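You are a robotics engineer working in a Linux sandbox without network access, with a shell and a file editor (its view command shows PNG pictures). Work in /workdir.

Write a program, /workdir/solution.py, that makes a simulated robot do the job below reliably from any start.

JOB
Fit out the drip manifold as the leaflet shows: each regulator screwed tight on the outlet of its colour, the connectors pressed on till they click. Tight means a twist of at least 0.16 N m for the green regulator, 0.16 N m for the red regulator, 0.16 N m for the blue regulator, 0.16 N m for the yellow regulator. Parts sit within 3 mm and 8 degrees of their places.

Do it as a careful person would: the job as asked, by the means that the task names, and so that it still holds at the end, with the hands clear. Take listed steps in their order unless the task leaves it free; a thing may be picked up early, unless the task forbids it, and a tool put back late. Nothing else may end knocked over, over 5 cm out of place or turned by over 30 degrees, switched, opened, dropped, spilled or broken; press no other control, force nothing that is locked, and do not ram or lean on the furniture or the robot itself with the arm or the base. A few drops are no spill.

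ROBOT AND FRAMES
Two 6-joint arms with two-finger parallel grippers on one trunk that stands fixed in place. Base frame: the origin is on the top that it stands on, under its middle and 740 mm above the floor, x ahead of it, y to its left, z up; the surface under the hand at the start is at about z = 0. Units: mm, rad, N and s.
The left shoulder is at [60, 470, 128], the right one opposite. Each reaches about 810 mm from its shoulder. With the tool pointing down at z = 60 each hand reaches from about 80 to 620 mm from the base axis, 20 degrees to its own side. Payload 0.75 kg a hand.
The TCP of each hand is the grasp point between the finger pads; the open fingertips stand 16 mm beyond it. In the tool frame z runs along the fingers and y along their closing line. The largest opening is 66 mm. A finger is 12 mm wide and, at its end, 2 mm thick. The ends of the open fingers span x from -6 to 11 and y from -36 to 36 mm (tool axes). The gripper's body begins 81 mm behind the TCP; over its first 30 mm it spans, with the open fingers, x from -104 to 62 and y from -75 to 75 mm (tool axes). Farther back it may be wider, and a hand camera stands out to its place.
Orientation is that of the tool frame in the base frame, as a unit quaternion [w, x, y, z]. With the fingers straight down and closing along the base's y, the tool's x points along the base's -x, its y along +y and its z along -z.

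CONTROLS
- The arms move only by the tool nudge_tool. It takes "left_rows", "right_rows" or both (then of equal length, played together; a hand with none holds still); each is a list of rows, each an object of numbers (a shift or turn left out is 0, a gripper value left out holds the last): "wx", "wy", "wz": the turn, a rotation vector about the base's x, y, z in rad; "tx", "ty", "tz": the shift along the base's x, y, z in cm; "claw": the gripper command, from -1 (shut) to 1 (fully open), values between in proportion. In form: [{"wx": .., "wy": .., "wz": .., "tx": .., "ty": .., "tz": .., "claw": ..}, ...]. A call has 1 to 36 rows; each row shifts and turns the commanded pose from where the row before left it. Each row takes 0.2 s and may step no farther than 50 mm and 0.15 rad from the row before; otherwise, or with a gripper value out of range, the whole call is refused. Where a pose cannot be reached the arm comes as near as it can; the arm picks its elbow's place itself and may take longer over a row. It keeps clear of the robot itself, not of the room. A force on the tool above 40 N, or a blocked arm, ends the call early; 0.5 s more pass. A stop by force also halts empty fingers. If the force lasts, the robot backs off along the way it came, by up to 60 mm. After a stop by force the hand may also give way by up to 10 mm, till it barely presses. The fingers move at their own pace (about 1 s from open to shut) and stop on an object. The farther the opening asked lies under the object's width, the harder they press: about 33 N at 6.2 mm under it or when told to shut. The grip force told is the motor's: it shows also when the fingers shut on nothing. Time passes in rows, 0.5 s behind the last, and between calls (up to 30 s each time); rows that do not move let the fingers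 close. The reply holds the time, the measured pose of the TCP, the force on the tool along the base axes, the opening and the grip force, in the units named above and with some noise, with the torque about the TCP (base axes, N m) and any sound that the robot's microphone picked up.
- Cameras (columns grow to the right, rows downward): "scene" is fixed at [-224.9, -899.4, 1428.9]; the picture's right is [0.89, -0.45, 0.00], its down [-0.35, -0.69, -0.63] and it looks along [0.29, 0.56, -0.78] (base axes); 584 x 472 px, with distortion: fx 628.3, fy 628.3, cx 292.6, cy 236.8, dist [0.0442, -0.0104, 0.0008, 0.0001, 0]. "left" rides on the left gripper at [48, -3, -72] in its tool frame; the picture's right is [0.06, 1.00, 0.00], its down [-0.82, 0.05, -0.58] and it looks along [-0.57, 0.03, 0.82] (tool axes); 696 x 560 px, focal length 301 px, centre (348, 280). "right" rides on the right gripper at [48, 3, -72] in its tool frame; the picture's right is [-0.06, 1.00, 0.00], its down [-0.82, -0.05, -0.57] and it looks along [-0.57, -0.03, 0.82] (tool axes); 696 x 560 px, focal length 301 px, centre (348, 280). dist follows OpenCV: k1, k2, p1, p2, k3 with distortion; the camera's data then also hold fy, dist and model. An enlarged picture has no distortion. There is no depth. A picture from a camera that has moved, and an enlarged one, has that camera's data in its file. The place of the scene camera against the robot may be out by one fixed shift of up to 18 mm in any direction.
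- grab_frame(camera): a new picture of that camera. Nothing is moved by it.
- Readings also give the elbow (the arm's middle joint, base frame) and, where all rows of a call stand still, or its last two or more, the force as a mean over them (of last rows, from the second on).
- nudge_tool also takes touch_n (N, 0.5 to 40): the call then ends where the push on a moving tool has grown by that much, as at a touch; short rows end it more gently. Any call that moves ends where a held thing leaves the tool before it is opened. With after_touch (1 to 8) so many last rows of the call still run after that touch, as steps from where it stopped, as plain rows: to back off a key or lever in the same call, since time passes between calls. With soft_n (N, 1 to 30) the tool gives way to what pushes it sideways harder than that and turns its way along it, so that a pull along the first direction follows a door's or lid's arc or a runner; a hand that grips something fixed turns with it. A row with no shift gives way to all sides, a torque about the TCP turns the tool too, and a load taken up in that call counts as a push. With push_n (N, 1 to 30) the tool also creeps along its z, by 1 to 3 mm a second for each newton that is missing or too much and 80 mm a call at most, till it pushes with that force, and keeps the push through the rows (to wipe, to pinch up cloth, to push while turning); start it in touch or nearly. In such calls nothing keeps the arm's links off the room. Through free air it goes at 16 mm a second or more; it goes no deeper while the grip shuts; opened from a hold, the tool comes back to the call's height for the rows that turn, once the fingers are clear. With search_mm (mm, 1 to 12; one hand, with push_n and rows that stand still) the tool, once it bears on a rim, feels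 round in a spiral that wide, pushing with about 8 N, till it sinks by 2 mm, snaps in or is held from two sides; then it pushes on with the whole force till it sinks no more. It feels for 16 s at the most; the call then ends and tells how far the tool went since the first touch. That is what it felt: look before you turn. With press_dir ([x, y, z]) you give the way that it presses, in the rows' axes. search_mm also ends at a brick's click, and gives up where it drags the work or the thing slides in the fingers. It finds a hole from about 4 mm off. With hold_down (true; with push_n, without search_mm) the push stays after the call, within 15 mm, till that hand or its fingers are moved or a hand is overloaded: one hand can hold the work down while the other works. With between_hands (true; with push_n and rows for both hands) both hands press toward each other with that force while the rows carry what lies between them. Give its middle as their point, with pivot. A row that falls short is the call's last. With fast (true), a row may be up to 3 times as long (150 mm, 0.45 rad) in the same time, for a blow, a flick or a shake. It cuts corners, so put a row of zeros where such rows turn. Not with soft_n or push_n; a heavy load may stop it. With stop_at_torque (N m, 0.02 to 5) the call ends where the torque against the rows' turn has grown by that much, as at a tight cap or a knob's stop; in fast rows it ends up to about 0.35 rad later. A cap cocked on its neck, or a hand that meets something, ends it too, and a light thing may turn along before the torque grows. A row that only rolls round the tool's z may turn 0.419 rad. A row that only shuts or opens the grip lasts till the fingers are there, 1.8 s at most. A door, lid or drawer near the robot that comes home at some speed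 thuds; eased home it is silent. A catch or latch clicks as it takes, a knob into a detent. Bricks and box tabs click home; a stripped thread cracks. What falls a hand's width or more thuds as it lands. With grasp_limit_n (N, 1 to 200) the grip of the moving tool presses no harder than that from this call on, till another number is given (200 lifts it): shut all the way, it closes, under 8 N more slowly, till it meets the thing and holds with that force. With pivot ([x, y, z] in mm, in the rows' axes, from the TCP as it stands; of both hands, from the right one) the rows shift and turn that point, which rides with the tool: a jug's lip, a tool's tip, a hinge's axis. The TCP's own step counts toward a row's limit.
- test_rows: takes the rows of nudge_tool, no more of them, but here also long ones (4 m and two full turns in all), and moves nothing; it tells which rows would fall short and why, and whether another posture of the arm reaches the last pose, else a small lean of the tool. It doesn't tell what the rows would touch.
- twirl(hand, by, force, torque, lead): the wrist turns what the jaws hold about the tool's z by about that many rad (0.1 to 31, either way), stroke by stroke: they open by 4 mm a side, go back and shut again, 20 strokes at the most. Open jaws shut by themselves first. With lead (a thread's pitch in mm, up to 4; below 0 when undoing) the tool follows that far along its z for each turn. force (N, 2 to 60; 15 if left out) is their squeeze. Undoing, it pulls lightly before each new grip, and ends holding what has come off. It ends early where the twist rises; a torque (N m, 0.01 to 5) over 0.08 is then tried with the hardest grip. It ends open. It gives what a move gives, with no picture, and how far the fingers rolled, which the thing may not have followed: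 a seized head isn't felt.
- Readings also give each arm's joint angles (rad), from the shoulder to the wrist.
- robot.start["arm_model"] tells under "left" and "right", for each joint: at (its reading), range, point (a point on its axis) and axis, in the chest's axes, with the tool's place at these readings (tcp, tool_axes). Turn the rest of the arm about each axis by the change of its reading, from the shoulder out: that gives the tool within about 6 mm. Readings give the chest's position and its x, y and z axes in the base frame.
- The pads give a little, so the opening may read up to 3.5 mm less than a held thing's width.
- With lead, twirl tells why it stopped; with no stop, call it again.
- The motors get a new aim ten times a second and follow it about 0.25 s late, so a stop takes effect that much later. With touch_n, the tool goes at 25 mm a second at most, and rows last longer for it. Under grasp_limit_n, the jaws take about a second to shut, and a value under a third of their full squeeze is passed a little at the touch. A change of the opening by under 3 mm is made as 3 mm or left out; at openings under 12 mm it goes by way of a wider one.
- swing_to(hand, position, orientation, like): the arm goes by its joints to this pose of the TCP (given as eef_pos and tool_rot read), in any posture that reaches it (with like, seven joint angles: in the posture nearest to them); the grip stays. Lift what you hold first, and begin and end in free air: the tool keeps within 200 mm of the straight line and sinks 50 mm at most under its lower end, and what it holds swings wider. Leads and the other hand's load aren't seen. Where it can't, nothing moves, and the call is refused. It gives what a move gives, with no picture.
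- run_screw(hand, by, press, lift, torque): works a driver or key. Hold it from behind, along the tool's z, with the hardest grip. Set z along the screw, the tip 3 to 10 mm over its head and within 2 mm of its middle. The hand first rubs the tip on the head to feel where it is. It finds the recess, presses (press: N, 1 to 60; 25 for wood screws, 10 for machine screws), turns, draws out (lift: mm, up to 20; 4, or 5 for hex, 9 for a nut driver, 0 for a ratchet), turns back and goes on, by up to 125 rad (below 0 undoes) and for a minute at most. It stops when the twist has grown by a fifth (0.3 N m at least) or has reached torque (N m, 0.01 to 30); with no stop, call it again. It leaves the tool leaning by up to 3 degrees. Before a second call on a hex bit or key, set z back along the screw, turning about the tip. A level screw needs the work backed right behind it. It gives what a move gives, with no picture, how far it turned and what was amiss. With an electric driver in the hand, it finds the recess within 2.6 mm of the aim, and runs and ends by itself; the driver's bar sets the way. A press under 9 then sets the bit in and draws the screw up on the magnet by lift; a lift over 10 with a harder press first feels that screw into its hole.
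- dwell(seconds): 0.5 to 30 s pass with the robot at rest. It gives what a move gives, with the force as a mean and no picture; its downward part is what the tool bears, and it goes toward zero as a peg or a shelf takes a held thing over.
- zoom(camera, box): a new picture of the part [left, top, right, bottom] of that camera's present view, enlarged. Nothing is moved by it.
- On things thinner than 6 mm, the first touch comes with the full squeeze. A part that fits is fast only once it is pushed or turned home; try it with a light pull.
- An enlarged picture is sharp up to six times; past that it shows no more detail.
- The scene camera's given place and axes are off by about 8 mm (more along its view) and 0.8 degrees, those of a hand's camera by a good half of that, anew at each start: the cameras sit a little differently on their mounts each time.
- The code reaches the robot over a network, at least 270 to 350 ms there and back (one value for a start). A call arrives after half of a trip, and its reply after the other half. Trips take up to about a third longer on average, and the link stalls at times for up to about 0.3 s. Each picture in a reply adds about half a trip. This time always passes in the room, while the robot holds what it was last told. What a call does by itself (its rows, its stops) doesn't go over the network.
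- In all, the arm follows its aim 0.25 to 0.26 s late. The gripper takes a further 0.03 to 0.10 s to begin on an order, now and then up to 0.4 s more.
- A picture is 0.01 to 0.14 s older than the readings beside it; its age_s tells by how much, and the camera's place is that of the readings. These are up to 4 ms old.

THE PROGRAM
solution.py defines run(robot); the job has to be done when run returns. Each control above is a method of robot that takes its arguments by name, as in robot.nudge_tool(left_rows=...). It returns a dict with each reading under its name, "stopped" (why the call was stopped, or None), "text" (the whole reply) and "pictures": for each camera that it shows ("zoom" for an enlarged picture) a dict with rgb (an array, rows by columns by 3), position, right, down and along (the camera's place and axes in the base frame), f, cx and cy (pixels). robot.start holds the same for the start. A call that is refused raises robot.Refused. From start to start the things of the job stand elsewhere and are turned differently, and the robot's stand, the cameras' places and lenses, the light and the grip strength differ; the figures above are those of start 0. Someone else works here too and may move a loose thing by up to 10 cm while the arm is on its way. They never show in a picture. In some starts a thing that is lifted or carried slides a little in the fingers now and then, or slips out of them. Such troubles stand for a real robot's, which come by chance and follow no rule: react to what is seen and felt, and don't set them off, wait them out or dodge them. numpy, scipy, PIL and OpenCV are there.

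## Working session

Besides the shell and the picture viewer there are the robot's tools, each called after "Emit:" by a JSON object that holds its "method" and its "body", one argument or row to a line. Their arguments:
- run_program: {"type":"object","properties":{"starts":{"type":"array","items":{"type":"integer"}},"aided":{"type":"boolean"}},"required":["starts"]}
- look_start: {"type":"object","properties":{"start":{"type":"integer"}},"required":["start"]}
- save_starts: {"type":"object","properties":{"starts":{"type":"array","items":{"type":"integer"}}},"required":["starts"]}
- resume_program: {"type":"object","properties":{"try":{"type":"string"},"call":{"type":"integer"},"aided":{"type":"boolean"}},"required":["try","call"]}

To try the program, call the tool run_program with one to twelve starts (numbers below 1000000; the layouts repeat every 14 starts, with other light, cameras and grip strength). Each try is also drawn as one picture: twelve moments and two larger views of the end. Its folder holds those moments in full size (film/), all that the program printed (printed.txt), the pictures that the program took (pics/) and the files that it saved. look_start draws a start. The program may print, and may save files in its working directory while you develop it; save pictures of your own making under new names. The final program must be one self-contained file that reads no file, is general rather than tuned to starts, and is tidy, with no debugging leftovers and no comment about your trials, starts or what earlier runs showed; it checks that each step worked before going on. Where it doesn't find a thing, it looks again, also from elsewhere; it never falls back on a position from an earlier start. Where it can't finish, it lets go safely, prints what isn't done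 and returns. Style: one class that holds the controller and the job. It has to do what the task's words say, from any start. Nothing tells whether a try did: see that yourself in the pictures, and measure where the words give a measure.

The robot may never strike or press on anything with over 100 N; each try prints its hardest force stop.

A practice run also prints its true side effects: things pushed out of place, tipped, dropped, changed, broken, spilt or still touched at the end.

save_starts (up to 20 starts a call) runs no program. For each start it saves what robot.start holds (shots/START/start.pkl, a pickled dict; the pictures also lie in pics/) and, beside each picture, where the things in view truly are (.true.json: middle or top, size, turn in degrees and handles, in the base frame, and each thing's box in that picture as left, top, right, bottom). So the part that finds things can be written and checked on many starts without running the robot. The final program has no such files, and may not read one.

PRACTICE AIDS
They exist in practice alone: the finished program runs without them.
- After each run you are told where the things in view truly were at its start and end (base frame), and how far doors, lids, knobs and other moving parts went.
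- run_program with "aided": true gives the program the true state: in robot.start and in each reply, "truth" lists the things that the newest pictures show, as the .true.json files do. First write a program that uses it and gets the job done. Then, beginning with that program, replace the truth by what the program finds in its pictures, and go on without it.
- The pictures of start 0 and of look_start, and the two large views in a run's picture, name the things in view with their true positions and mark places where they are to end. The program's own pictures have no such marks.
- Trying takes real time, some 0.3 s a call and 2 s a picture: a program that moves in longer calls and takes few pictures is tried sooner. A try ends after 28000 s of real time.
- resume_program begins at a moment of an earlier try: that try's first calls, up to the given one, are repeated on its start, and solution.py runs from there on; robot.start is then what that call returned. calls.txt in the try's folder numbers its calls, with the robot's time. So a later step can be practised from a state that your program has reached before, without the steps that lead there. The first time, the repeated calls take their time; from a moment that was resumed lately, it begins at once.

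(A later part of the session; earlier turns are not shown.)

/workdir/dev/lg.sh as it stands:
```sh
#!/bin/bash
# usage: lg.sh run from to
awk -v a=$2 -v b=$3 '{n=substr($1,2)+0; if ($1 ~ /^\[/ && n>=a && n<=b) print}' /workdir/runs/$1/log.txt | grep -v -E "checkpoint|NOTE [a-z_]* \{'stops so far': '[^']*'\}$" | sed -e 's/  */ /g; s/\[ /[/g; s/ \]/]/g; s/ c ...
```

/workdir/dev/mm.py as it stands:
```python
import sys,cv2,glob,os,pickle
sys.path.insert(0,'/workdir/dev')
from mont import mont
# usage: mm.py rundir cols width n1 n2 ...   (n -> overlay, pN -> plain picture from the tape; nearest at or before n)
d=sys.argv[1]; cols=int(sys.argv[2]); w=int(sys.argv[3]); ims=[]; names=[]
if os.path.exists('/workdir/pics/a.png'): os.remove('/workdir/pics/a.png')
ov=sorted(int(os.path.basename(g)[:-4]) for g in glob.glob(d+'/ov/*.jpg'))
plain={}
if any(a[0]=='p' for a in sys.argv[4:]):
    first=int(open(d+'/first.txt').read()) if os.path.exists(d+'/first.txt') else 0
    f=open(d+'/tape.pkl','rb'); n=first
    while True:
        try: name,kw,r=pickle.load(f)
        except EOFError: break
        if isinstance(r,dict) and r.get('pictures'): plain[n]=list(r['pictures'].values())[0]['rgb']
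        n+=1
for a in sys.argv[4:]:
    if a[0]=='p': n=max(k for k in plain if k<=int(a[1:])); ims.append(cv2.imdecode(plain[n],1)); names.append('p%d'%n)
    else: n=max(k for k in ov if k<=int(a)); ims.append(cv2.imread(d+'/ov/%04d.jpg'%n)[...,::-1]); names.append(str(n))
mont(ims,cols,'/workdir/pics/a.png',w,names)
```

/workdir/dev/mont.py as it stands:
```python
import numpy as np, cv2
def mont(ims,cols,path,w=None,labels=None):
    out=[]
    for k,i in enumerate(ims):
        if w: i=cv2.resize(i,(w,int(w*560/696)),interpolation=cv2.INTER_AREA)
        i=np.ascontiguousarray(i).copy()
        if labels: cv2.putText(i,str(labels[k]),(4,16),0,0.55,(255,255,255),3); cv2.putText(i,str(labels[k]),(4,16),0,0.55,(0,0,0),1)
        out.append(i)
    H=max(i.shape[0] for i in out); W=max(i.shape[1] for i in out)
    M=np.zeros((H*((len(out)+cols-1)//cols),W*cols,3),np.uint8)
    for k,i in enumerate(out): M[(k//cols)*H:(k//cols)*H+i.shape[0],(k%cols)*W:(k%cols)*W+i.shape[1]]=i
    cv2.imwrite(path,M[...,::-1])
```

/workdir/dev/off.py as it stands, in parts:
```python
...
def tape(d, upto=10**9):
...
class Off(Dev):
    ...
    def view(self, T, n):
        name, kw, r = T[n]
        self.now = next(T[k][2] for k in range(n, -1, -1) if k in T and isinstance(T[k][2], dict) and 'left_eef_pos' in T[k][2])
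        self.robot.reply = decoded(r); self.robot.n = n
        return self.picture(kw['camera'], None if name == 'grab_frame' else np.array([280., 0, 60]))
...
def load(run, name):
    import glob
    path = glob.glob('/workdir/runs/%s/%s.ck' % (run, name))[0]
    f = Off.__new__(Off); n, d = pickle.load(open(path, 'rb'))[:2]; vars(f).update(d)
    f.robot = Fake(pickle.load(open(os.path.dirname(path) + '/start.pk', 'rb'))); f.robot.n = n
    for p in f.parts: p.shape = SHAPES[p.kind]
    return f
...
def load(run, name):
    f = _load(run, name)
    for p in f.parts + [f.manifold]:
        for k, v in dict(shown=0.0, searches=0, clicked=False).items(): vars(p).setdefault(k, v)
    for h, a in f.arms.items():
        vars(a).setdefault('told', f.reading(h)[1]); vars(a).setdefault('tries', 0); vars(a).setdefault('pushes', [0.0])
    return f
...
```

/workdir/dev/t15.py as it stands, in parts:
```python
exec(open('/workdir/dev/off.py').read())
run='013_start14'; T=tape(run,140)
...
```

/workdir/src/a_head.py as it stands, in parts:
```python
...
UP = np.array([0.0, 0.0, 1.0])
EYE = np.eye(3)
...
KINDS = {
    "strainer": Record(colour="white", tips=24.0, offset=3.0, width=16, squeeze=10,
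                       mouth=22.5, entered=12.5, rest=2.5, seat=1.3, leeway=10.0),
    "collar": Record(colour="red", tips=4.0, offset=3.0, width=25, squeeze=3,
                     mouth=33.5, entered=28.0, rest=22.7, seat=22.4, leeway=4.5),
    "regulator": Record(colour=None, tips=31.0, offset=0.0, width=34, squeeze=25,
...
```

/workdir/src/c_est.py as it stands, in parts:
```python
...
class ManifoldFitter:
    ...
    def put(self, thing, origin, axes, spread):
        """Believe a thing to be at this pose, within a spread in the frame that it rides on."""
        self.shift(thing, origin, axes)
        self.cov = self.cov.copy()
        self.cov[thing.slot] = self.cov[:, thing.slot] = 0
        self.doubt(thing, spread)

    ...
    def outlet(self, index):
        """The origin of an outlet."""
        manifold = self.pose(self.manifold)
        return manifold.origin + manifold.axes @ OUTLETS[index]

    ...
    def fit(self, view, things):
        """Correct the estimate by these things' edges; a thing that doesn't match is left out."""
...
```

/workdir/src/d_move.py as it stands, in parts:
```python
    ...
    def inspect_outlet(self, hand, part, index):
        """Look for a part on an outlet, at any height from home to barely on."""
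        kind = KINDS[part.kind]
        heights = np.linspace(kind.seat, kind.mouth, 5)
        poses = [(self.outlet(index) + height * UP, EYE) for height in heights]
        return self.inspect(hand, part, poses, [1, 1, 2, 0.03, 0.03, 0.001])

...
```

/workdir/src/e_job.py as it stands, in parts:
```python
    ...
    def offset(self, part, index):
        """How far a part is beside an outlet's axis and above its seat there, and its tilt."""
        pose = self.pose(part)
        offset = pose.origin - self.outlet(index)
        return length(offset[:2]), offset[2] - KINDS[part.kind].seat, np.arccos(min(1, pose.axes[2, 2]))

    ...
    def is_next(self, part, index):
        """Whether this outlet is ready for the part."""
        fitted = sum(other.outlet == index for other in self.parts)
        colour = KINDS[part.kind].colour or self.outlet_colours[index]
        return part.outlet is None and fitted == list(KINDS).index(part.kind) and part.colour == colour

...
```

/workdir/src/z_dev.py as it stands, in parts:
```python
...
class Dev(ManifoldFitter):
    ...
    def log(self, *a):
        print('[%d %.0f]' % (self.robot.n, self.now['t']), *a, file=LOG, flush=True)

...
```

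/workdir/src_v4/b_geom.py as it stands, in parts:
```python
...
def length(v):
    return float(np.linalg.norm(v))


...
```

View /workdir/pics/a.png

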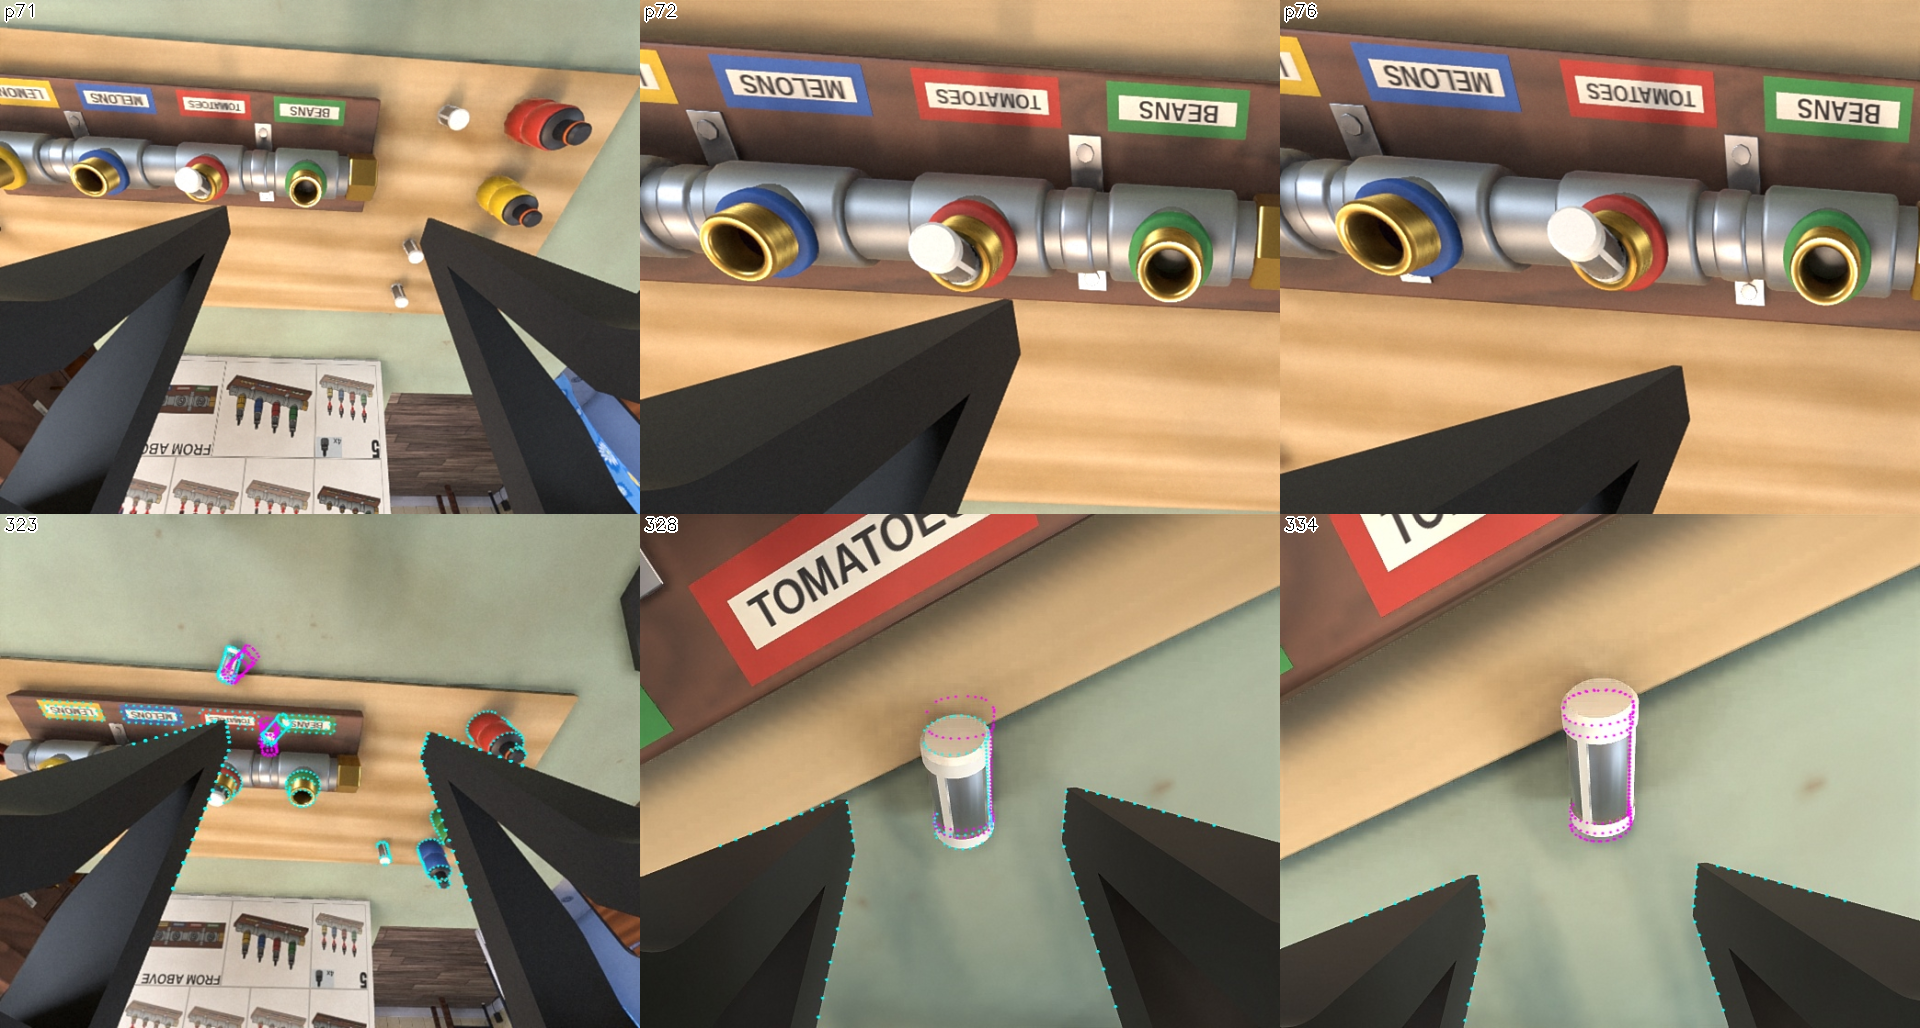

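```bash
cd /workdir; bash dev/lg.sh 014_start30 40 243 170 | grep -E "PICK|MISP|best grip|SET|MISHAP|RESULT|picked|hold|NOTE|searched" | head -60; bash dev/lg.sh 014_start25 1535 1545 170 | grep -E "PICK|best"; python3 dev/mm.py runs/014_start30 3 640 75 95 140 160 225 228 >/dev/null
```

```text
[52 64] PICK strainer white [299.25 265.16 9.] [0. -0. 1.] for 1
[52 64] best grip left x [0.8 -0.21 -0.56] room 16.2 cost 29.0
[63 86] picked left [17.8 -0. 35.19] [-32.42 0.28]
[63 86] MISPLACE strainer (76, 10, 0) 7.269394249179589
[67 94] hold [18.22 -0.16 34.73] [-32.75 0.5] gap 15.1 0.69
[69 97] hold [18.22 -0.17 34.8] [-32.81 0.51] gap 15.1 0.66
[84 120] searched True [225.95 -219.5 9.01] [-0. 0. 1.]
[84 120] PICK strainer white [229.32 265.16 9.] [0. -0. 1.] for 1
[84 120] best grip left x [-0.71 0.71 0.] room 19.9 cost 1.8
[98 142] picked left [2.83 0. 38.2] [-0.17 -0.09]
[101 147] hold [2.65 0.91 38.38] [-0.84 -1.93] gap 15.3 0.60
[103 149] hold [2.59 1.02 38.45] [-0.78 -2.11] gap 15.3 0.63
[116 166] RESULT strainer 1 [1.38 0.55 2.78] 0.85 True
[116 166] PICK collar red [296.37 -219.08 8.98] [0. -0. 1.] for 2
[116 166] best grip right x [-0.8 -0.21 0.56] room 3.8 cost 21.6
[128 186] picked right [-2.26 0. 17.78] [32.59 -0.32]
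[128 186] MISPLACE collar (70, -40, 0) 10.635539465868028
[132 194] hold [-2.26 0.07 16.59] [32.77 -0.28] gap 18.3 0.91
[134 196] hold [-2.24 0.05 16.58] [32.69 -0.31] gap 18.3 0.93
[143 212] PICK collar red [70.21 -41.14 1.18] [-0.11 0.11 0.99] for 1
[143 212] best grip left x [-0.77 0.47 0.43] room 12.2 cost 22.0
[155 232] picked left [0.79 -0. 18.05] [32.16 0.16]
[155 232] SET DOWN left slant 0.60
[159 240] hold [1.17 0.2 18.75] [26.22 -0.73] gap 19.9 0.75
[161 242] hold [1.32 0.22 18.54] [25.19 -1.29] gap 19.9 1.00
[172 257] PICK collar red [137.85 0.47 -0.06] [0. -0. 1.] for 1
[172 257] best grip left x [-1. -0. 0.] room 17.5 cost -0.6
[186 280] picked left [4.68 0. 17.05] [-0.32 0.08]
[190 287] hold [5.03 -0.02 16.3] [0.13 -0.25] gap 19.0 0.82
[192 289] hold [5.04 -0.02 16.25] [0.21 -0.28] gap 19.0 0.84
[203 305] RESULT collar 1 [1.16 0.2 0.81] 0.92 True
[203 305] PICK regulator red [230.51 341.33 9.03] [0. 0. 1.] for 1
[203 305] best grip left x [-0.83 -0. -0.56] room 19.9 cost 20.4
[218 327] picked left [19.86 -0. 40.42] [-32.27 0.02]
[218 327] MISPLACE regulator (82, 30, 0) 2.244573039979127
[222 338] hold [20.29 0.07 40.17] [-31.91 -0.02] gap 32.8 0.71
[224 341] hold [20.17 0.07 40.12] [-31.95 -0.16] gap 32.8 0.70
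[228 346] MISHAP the regulator isn't where it was
[234 355] PICK regulator red [81.88 28.23 31.92] [0.02 0.02 1.] for 1
[234 355] best grip left x [0.71 0.4 -0.59] room 19.9 cost 28.2
[237 358] MISHAP the regulator isn't where it was
[243 369] PICK regulator red [81.88 28.23 31.92] [0. 1. 0.] for 1
[1541 2693] PICK connector dark [68.13 7.3 13.38] [0.01 1. -0.02] for 1
[1541 2693] best grip left x [-0.02 -1. 0.] room -16.2 cost 26.3
[1542 2701] PICK connector dark [68.13 7.3 13.38] [0.01 1. -0.02] for 3
[1542 2701] best grip right x [-0.01 -1. 0.] room -24.5 cost 14.1
[1542 2701] PICK connector dark [68.13 7.3 13.38] [0.01 1. -0.02] for 0
[1542 2701] best grip left x [-0.02 -1. 0.] room -16.2 cost 25.5
```

View /workdir/pics/a.png

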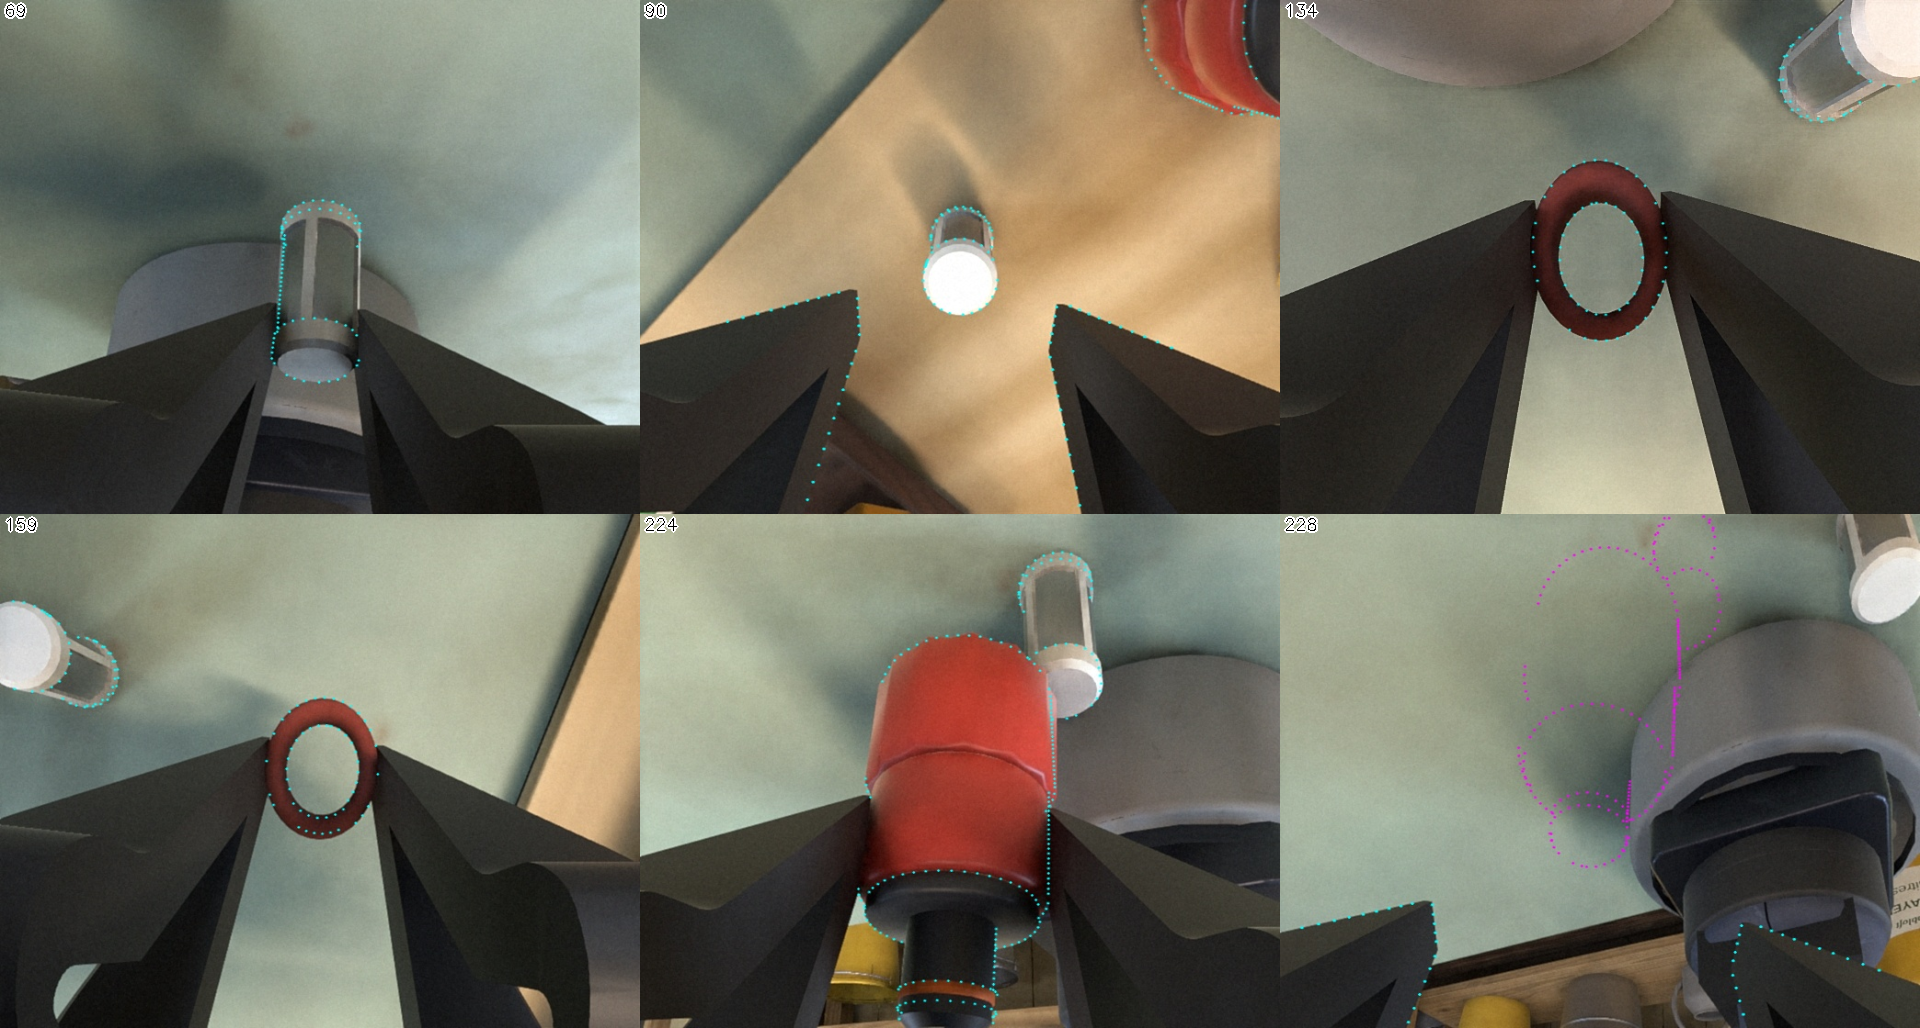

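```bash
cd /workdir; bash dev/lg.sh 014_start30 219 228 190; python3 - <<'E'
import cv2
im=cv2.imread('/workdir/runs/014_start30/film.png'); print(im.shape)
import glob; fs=sorted(glob.glob('/workdir/runs/014_start30/film/*')); print(fs)
E
```

```text
[219 330] glide l [0. 0. 115.61] -> [-0.12 -2.25 7.83] [-0.91 -0.42 -0.05] F [-0.3, -0.6, -2.1] 
[220 336] glide l [-136.73 -317.37 -2.17] -> [-0.96 -1.6 -1.62] [-2.08 0.35 -0.89] F [-2.2, 5.8, -1.6] 
[221 338] glide l [-0.96 -1.6 -84.27] -> [-0.06 2.3 -2.12] [0.22 -0.35 0.34] F [0.1, -1.1, 1.2] 
[222 338] fit left str0.71
[222 338] try regulator red 0.71 [82.45 27.77 34.09]
[222 338] hold [20.29 0.07 40.17] [-31.91 -0.02] gap 32.8 0.71
[223 341] glide l [-1.03 2.21 -16.48] -> [-0.45 2.09 -14.1] [1.4 -0.88 0.35] F [2.9, -0.9, 19.1] 
[224 341] fit left str0.55
[224 341] try regulator red 0.70 [81.88 28.23 31.92]
[224 341] hold [20.17 0.07 40.12] [-31.95 -0.16] gap 32.8 0.70
[225 343] grip l 58 -> 57.7 0.1 [-0.49 1.92 -11.98]
[226 345] glide l [0. 0. 76.92] -> [-0.52 -0.31 16.78] [-2.18 -0.45 0.02] F [0.1, -1.2, -2.3] 
[227 346] glide l [-0.52 -0.31 9.78] -> [-1.14 1.55 -1.93] [0.24 0.26 -0.27] F [1.8, -7.2, 0.3] 
[228 346] fit left str0.01 fin0.94
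[228 346] try regulator red 0.06 [81.88 28.23 31.92]
[228 346] MISHAP the regulator isn't where it was
(1000, 1280, 3)
['/workdir/runs/014_start30/film/00_0s.png', '/workdir/runs/014_start30/film/01_24s.png', '/workdir/runs/014_start30/film/02_43s.png', '/workdir/runs/014_start30/film/03_65s.png', '/workdir/runs/014_start30/film/04_89s.png', '/workdir/runs/014_start30/film/05_112s.png', '/workdir/runs/014_start30/film/06_134s.png', '/workdir/runs/014_start30/film/07_166s.png', '/workdir/runs/014_start30/film/08_207s.png', '/workdir/runs/014_start30/film/09_260s.png', '/workdir/runs/014_start30/film/10_305s.png', '/workdir/runs/014_start30/film/11_369s.png']
```

View /workdir/runs/014_start30/film.png

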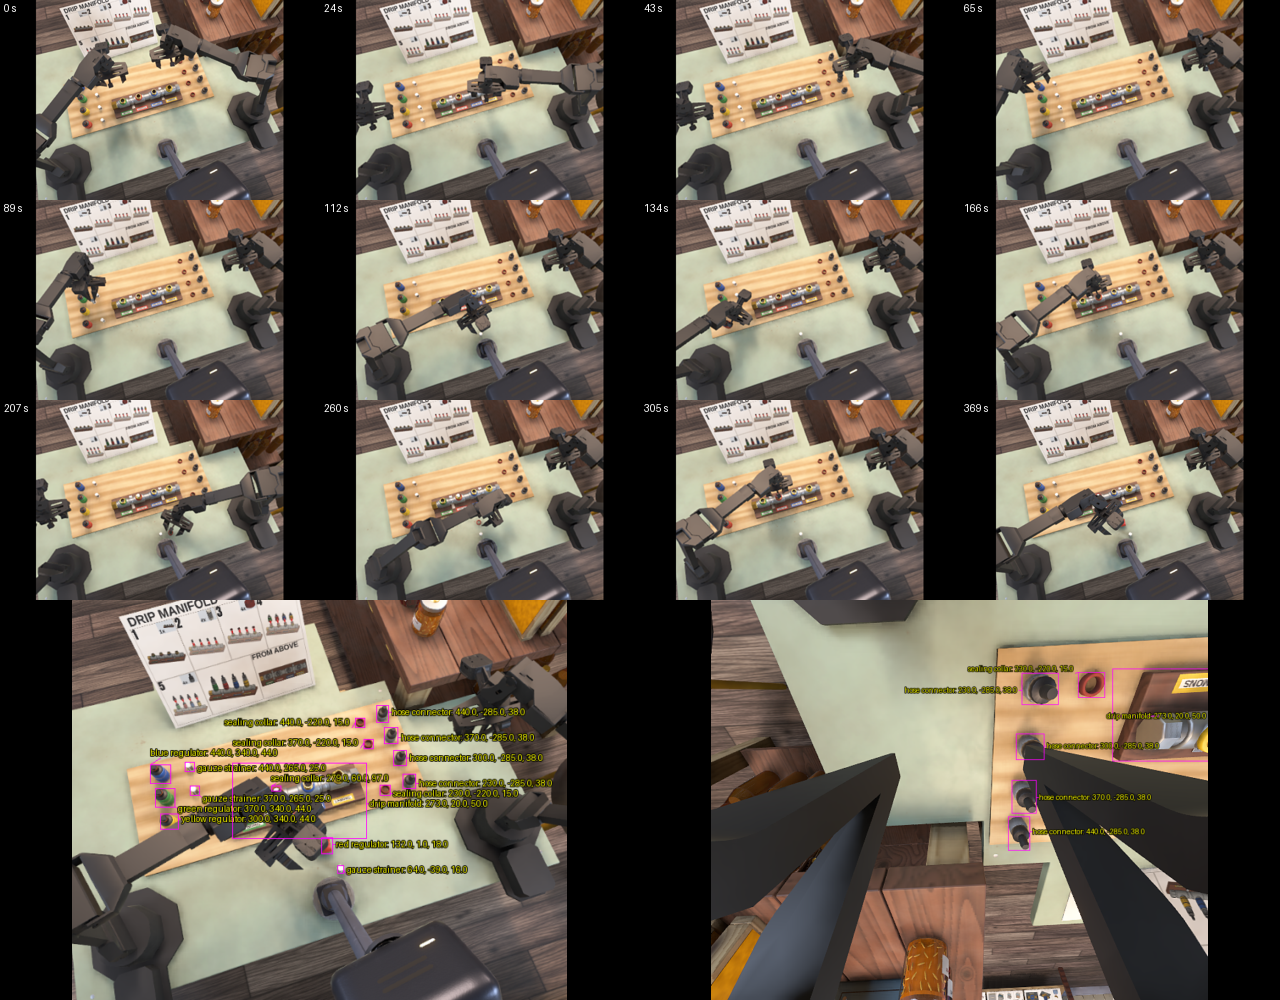

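```bash
cd /workdir; cat > dev/t16.py <<'E'
exec(open('/workdir/dev/off.py').read())
import glob
def evidence(f, view, part):
    before=f.state,f.cov; m=part.match; out=[]
    things=[f.manifold]+[p for p in f.parts if p.outlet is not None or p is part]
    for known in (False,True):
        part.known=known
        cs=f.fit(view,things); f.state,f.cov=before
        out.append(sum(c.extent*(c.match-0.5) for c in cs if c.thing))
    part.match=m
    return out[1]-out[0]
res={}
for run in sys.argv[1:]:
    T=tape(run)
    for g in sorted(glob.glob('/workdir/runs/%s/step_*.ck'%run),key=lambda g:int(g[:-3].split('_')[-1])):
        n=int(g[:-3].split('_')[-1])
        if T[n][0]!='zoom': continue
        f=load(run,'step_%d'%n); v=f.view(T,n); f.picture=lambda *a,**k:v
        tool=f.tool(v.hand); index=min(range(4),key=lambda i:length((f.outlet(i)-tool.origin)[:2]))
        if length((f.outlet(index)-tool.origin)[:2])>15: continue
        on=[p for p in f.parts if p.outlet==index]
        if not on: continue
        s=f.state,f.cov
        tests=[(on[-1],index,True)]
        for i in range(4):
            if abs(i-index)<=1:
                nxt=[p for p in f.parts if f.is_next(p,i)]
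                if nxt: tests.append((nxt[0],i,False))
        for part,i,true in tests:
            keep=part.outlet,part.axes,part.known
            part.outlet=None; f.put(part,f.outlet(i)+KINDS[part.kind].rest*UP,EYE,[1,1,2,.03,.03,.001])
            seen=f.inspect_outlet(v.hand,part,i)
            if seen or true: res.setdefault((part.kind,true),[]).append((evidence(f,v,part),part.match,*(np.array(f.offset(part,i))*[1,1,57.3]),n))
            part.outlet,part.axes,part.known=keep; f.state,f.cov=s
for k,r in sorted(res.items()):
    r=np.array(r); print(k,len(r),'\n   min',r.min(0)[:5],'med',np.median(r,0)[:5],'max',r.max(0)[:5])
    if not k[1]: print(r[np.argsort(-r[:,0])[:3]])
E
(python3 dev/t16.py 013_start15 013_start17 013_start19 013_start21 > /tmp/o1 &  python3 dev/t16.py 013_start22 013_start23 014_start24 014_start28 > /tmp/o2; wait); sleep 5; cat /tmp/o1 /tmp/o2
```

```text
('collar', False) 16 
   min [19.08  0.62  1.99 -8.37  1.04] med [31.64  0.76  2.27 -7.78  1.47] max [44.75  0.86  2.91 -6.97  2.2 ]
[[ 44.75   0.86   2.29  -7.4    1.44 114.  ]
 [ 39.92   0.79   2.16  -7.96   1.57  78.  ]
 [ 39.16   0.77   2.18  -7.84   1.39 202.  ]]
('collar', True) 16 
   min [74.34  0.81  0.19 -0.17  0.08] med [90.75  0.93  0.59  0.15  0.52] max [108.81   0.95   1.31   0.69   1.53]
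('connector', False) 33 
   min [-130.52    0.43    1.89   -4.91    0.55] med [-41.05   0.61   4.4   -1.01   2.74] max [22.64  0.97  7.34  2.53  7.66]
[[ 22.64   0.73   5.98  -4.1    0.55 490.  ]
 [ 21.57   0.97   3.65  -1.11   3.04 751.  ]
 [ 19.89   0.94   2.84   0.89   3.35 667.  ]]
('connector', True) 16 
   min [147.76   0.8    0.39   0.49   0.17] med [167.98   0.86   0.56   1.47   0.95] max [185.79   0.91   0.7    1.92   3.05]
('regulator', False) 9 
   min [-32.87   0.45   0.78  -6.41   0.18] med [-5.35  0.59  1.86  0.45  0.85] max [-1.61  0.8   5.86  4.54  3.58]
[[ -1.61   0.59   4.55   4.54   3.58 484.  ]
 [ -2.18   0.76   1.34  -6.41   2.4  310.  ]
 [ -3.78   0.58   1.96   1.12   0.47 323.  ]]
('regulator', True) 16 
   min [229.61   0.83   0.17   0.48   0.16] med [250.06   0.87   0.8    0.95   0.62] max [269.47   0.92   0.96   1.34   0.85]
('strainer', False) 2 
   min [-1.34  0.56  2.65 19.68  1.49] med [ 0.53  0.58  2.7  19.68  1.84] max [ 2.41  0.61  2.75 19.68  2.18]
[[  2.41   0.61   2.75  19.68   2.18  89.  ]
 [ -1.34   0.56   2.65  19.68   1.49 114.  ]]
('strainer', True) 16 
   min [21.64  0.82  0.12 -0.28  0.43] med [25.54  0.85  0.72  0.22  1.23] max [30.77  0.92  1.82  1.    4.17]
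('collar', False) 20 
   min [-2.51  0.46  0.52 -8.32  0.25] med [18.46  0.64  2.29 -7.5   1.38] max [70.1   0.85  2.91  2.08  2.37]
[[ 70.1    0.8    2.51  -7.64   2.13 136.  ]
 [ 39.58   0.82   2.8   -6.67   2.05  93.  ]
 [ 39.48   0.85   2.16  -8.08   1.31 187.  ]]
('collar', True) 12 
   min [76.27  0.84  0.11 -0.18  0.1 ] med [83.01  0.9   0.51 -0.05  0.19] max [104.66   0.93   1.47   0.83   1.42]
('connector', False) 30 
   min [-107.64    0.46    1.84   -4.66    0.2 ] med [-28.43   0.58   4.27  -0.77   2.05] max [49.59  0.94  7.75  1.94  7.29]
[[ 49.59   0.46   6.18   1.81   0.76 535.  ]
 [ 13.55   0.85   3.24   1.45   2.85 652.  ]
 [ 12.87   0.93   1.85   0.34   2.18 819.  ]]
('connector', True) 14 
   min [141.76   0.74   0.23   0.04   0.11] med [165.5    0.85   0.57   1.4    0.93] max [176.19   0.87   0.69   1.8    2.14]
('regulator', False) 5 
   min [-25.08   0.5    1.62  -6.45   0.71] med [-7.29  0.64  1.92  0.76  1.06] max [11.04  0.97  5.33 16.96  4.25]
[[ 11.04   0.97   1.62  -6.45   1.06 395.  ]
 [  3.53   0.64   5.33  16.96   0.71 339.  ]
 [ -7.29   0.71   1.79   0.76   1.64 394.  ]]
('regulator', True) 16 
   min [235.86   0.84   0.09   0.15   0.12] med [254.43   0.88   0.79   0.82   0.66] max [276.26   0.92   1.35   1.22   1.02]
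('strainer', False) 2 
   min [ 0.93  0.5   2.23 -0.24  2.  ] med [1.59 0.63 2.53 9.38 2.67] max [ 2.25  0.76  2.84 19.    3.34]
[[ 2.25  0.5   2.84 -0.24  3.34 93.  ]
 [ 0.93  0.76  2.23 19.    2.   93.  ]]
('strainer', True) 14 
   min [19.6   0.8   0.33 -0.09  0.45] med [23.98  0.85  0.84  0.22  1.47] max [31.14  0.92  2.1   0.77  4.06]
```

```bash
cd /workdir; for k in strainer collar regulator connector; do cat runs/01[1-4]*/log.txt | grep "RESULT $k" | tr -d '[]' | awk -v k=$k '{n++; a[n]=$6; h[n]=$7; t[n]=$8; m[n]=$9} END{asort(a);asort(h);asort(t);asort(m); print k,n,"aside",a[n-2],a[n-1],a[n],"h",h[1],h[2],h[n-2],h[n-1],h[n],"tilt",t[n-1],t[n],"match",m[1],m[2],m[3]}' 2>/dev/null || true; done; python3 - <<'E'
import glob,re,numpy as np
R={};G={}
for f in glob.glob('/workdir/runs/01[1-4]*/log.txt'):
    for l in open(f):
        if 'RESULT' in l:
            w=l.replace('[',' ').replace(']',' ').split(); R.setdefault(w[3],[]).append([float(x) for x in w[5:9]])
        if 'PICK' in l: kind=l.split()[3]
        if 'best grip' in l and '013' in f and '14' not in f: G.setdefault(kind,[]).append(float(l.split('room')[1].split()[0]))
for k,r in R.items():
    r=np.sort(np.array(r),0); print(k,len(r),'aside',r[-3:,0],'h',r[:2,1],r[-4:,1],'tilt',r[-3:,2],'match',r[:4,3])
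for k,g in G.items(): print(k,np.sort(g)[:8])
E
```

```text
strainer 82 aside aside aside aside h -0.39 -0.34 2.4 2.4 2.6 tilt above above match -0.2 0.0 0.0
collar 75 aside aside aside aside h -0.31 -0.28 1.2 1.2 1.7 tilt above above match -0.2 -0.2 -0.1
regulator 76 aside aside aside aside h 0.23 0.28 1.2 2.84 3.8 tilt above above match -1.9 -1.9 -1.6
connector 70 aside aside aside aside h -3.68 -0.71 1.79 1.8 2.1 tilt above above match -0.0 -0.0 0.0Traceback (most recent call last):
  File "<stdin>", line 6, in <module>
ValueError: could not convert string to float: 'aside'
```

```bash
cd /workdir; python3 - <<'E'
import glob,re,numpy as np
R={};G={}
for f in glob.glob('/workdir/runs/01[2-4]*/log.txt'):
    for l in open(f):
        if 'RESULT' in l:
            w=l.replace('[',' ').replace(']',' ').split(); R.setdefault(w[3],[]).append([float(x) for x in w[5:9]])
        if 'PICK' in l: kind=l.split()[3]
        if 'best grip' in l and '013' in f and '14' not in f: G.setdefault(kind,[]).append(float(l.split('room')[1].split()[0]))
for k,r in R.items():
    r=np.sort(np.array(r),0); print(k,len(r),'aside',r[-3:,0],'h',r[:2,1],r[-4:,1],'tilt',r[-3:,2],'match',r[:4,3])
for k,g in G.items(): print(k,np.sort(g)[:8])
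E
bash dev/lg.sh 014_start27 768 797 170 | grep -E "PICK|best|searched|SET"; bash dev/lg.sh 014_start27 1268 1312 170 | grep -v -E "glide|try|fit " | cut -c1-160
```

```text
strainer 60 aside [1.99 2.3  2.31] h [-0.39 -0.34] [0.68 0.68 0.69 0.88] tilt [3.38 3.53 3.79] match [0.76 0.76 0.8  0.8 ]
collar 57 aside [1.41 1.44 1.45] h [-0.31 -0.28] [0.6  0.62 0.62 0.67] tilt [1.41 1.6  1.98] match [0.8  0.82 0.84 0.85]
regulator 59 aside [ 1.41  1.56 23.91] h [0.23 0.28] [1.16 1.16 1.2  2.84] tilt [1.38 1.48 2.39] match [0.66 0.67 0.68 0.69]
connector 47 aside [0.77 2.6  5.4 ] h [-3.68 -0.71] [1.46 1.52 1.58 1.79] tilt [2.21 2.74 3.19] match [0.61 0.61 0.74 0.74]
strainer [19.3 19.5 19.5 19.6 19.6 19.6 19.6 19.7]
collar [17.6 17.6 17.7 17.7 17.7 17.7 17.7 17.7]
regulator [16.6 17.2 18.5 18.8 19.  19.8 19.8 19.8]
connector [-10.7 -10.6  -5.8   5.    7.    7.2   7.3   7.5]
[781 1234] searched True [244.56 277.01 28.11] [0.09 0.99 -0.04]
[781 1234] PICK regulator red [244.56 277.01 28.11] [0.09 0.99 -0.04] for 1
[781 1234] best grip left x [-0.08 -0.8 0.59] room -10.8 cost -0.6
[782 1239] PICK regulator yellow [304.84 338.14 9.03] [-0. 0. 1.] for 3
[782 1239] best grip left x [-1. -0. -0.] room 19.9 cost 7.0
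[795 1257] SET DOWN left slant 0.00
[1269 2117] grip l 0 -> 25.4 30.4 [-0.19 0.2 -0.11]
[1269 2117] picked left [0.45 -0. 41.48] [0.07 -0.45]
[1269 2117] MOUNT left 0 [276.04 141.92 68.99]
[1272 2122] hold [1.16 0.22 41.19] [-0.1 -0.41] gap 25.4 0.82
[1274 2125] hold [1.15 0.25 41.17] [-0.06 -0.43] gap 25.4 0.85
[1275 2128] DROPPED connector [276.24 142.46 158.71]
[1276 2129] grip l 0 -> 9.7 31.1 [-0.12 0.09 -0.19]
[1276 2129] MISHAP dropped
[1278 2132] grip r 50 -> 49.4 0.1 [0. 0. 0.]
[1279 2133] grip r 50 -> 49.4 0.1 [-0. 0. 0.1]
[1279 2133] MOUNT left 0 [275.73 142.13 68.99]
[1282 2136] hold [1.22 -0.64 56.37] [-5.79 0.49] gap 9.7 0.71
[1284 2139] hold [1.17 -0.64 56.69] [-6.05 0.56] gap 9.7 0.80
[1292 2150] lowered 4.257329168295946 [-0.27 0.33 -66.26]
[1293 2152] NOTE {} stopped in row 4 (left hand): the held thing left the tool; the commanded pose is now the 
[1293 2152] nudge l {'push_n': 26, 'press_dir': [-0.0, -0.0, -1.0]} roll -1.03>-1.03 moved [-3.76 -1.31 -7.55] tilt [5.96 0.39] F [-2.7, 1.9, -0.3] T 0.0 gap 0.
[1294 2154] nudge l {'push_n': 30, 'press_dir': [-0.0, -0.0, -1.0]} roll -1.03>-1.04 moved [-0.96 -3.46 -1.9] tilt [7.35 -2.09] F [-5.6, 4.2, 32.4] T 0.03 gap 0
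[1295 2157] nudge l {'push_n': 30, 'press_dir': [-0.0, -0.0, -1.0]} roll -1.04>-1.04 moved [-0. -0.52 -0.17] tilt [7.34 -2.21] F [-5.0, 3.3, 32.6] T -0.02 gap 0
[1296 2159] nudge l {'push_n': 2, 'press_dir': [-0.0, -0.0, -1.0]} roll -1.04>-1.04 moved [-2.24 2.07 0.33] tilt [6.27 -0.33] F [-2.6, 2.6, 6.0] T 0.02 gap 0.0
[1296 2159] MISHAP the connector doesn't click
[1298 2164] grip l 50 -> 50.2 0.0 [-0.01 -0.61 0.31]
[1300 2166] grip l 50.2 -> 50.2 0.0 [0.08 0.02 0.38]
[1301 2167] grip r 50 -> 49.4 0.0 [0. 0. 0.]
[1302 2168] grip r 50 -> 49.4 0.0 [-0.1 0. -0.]
[1302 2168] SEARCH connector dark [269.07 137.99 125.97]
[1304 2170] patch connector dark [299. 140.] 0.41 0.67 [229.41 98.19 14.65] [-0. 0. 1.] 4.0
[1304 2170] patch connector dark [419. 139.] 0.34 1.00 [235.99 189.15 27.] [0. 0. 1.] 4.0
[1304 2170] patch connector dark [360. 288.] 0.00 1.00 [380.21 160.35 9.] [0. 0. 1.] 3.0
[1304 2170] patch connector dark [98. 130.] 0.46 0.34 [217.27 -55. 42.28] [1. -0.06 0.02] 4.0
[1304 2170] patch connector dark [425. 103.] 0.42 0.89 [194.37 187.34 61.2] [1. -0.03 0.01] 4.0
[1304 2170] patch connector dark [385. 240.] 0.34 0.76 [324.77 178.79 9.] [0. 0. 1.] 3.0
[1304 2170] patch connector dark [392. 143.] 0.33 0.89 [239.62 170.59 27.] [0. 0. 1.] 4.0
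[1304 2170] patch connector dark [257. 136.] 0.00 0.93 [240.34 76.46 27.] [0. 0. 1.] 4.0
[1304 2170] patch connector dark [178. 131.] 0.00 1.00 [240.19 23.09 27.] [0. 0. 1.] 4.0
[1304 2170] patch connector dark [171. 70.] 0.48 0.22 [231.72 26.47 25.35] [0.02 -1. 0.01] 3.0
[1304 2170] patch connector dark [397. 77.] 0.00 1.00 [201.16 171. 9.] [0. 0. 1.] 3.0
[1304 2170] patch connector dark [20. 125.] 0.52 0.00 [221.23 -132.34 40.44] [0.1 0.99 -0.] 4.0
[1305 2170] searched True [275.66 142.22 134.35] [0. 0.03 1.]
[1305 2170] PICK connector dark [275.66 142.22 134.35] [0. 0.03 1.] for 0
[1305 2170] best grip left x [-1. 0. 0.] room 12.9 cost -1.4
```

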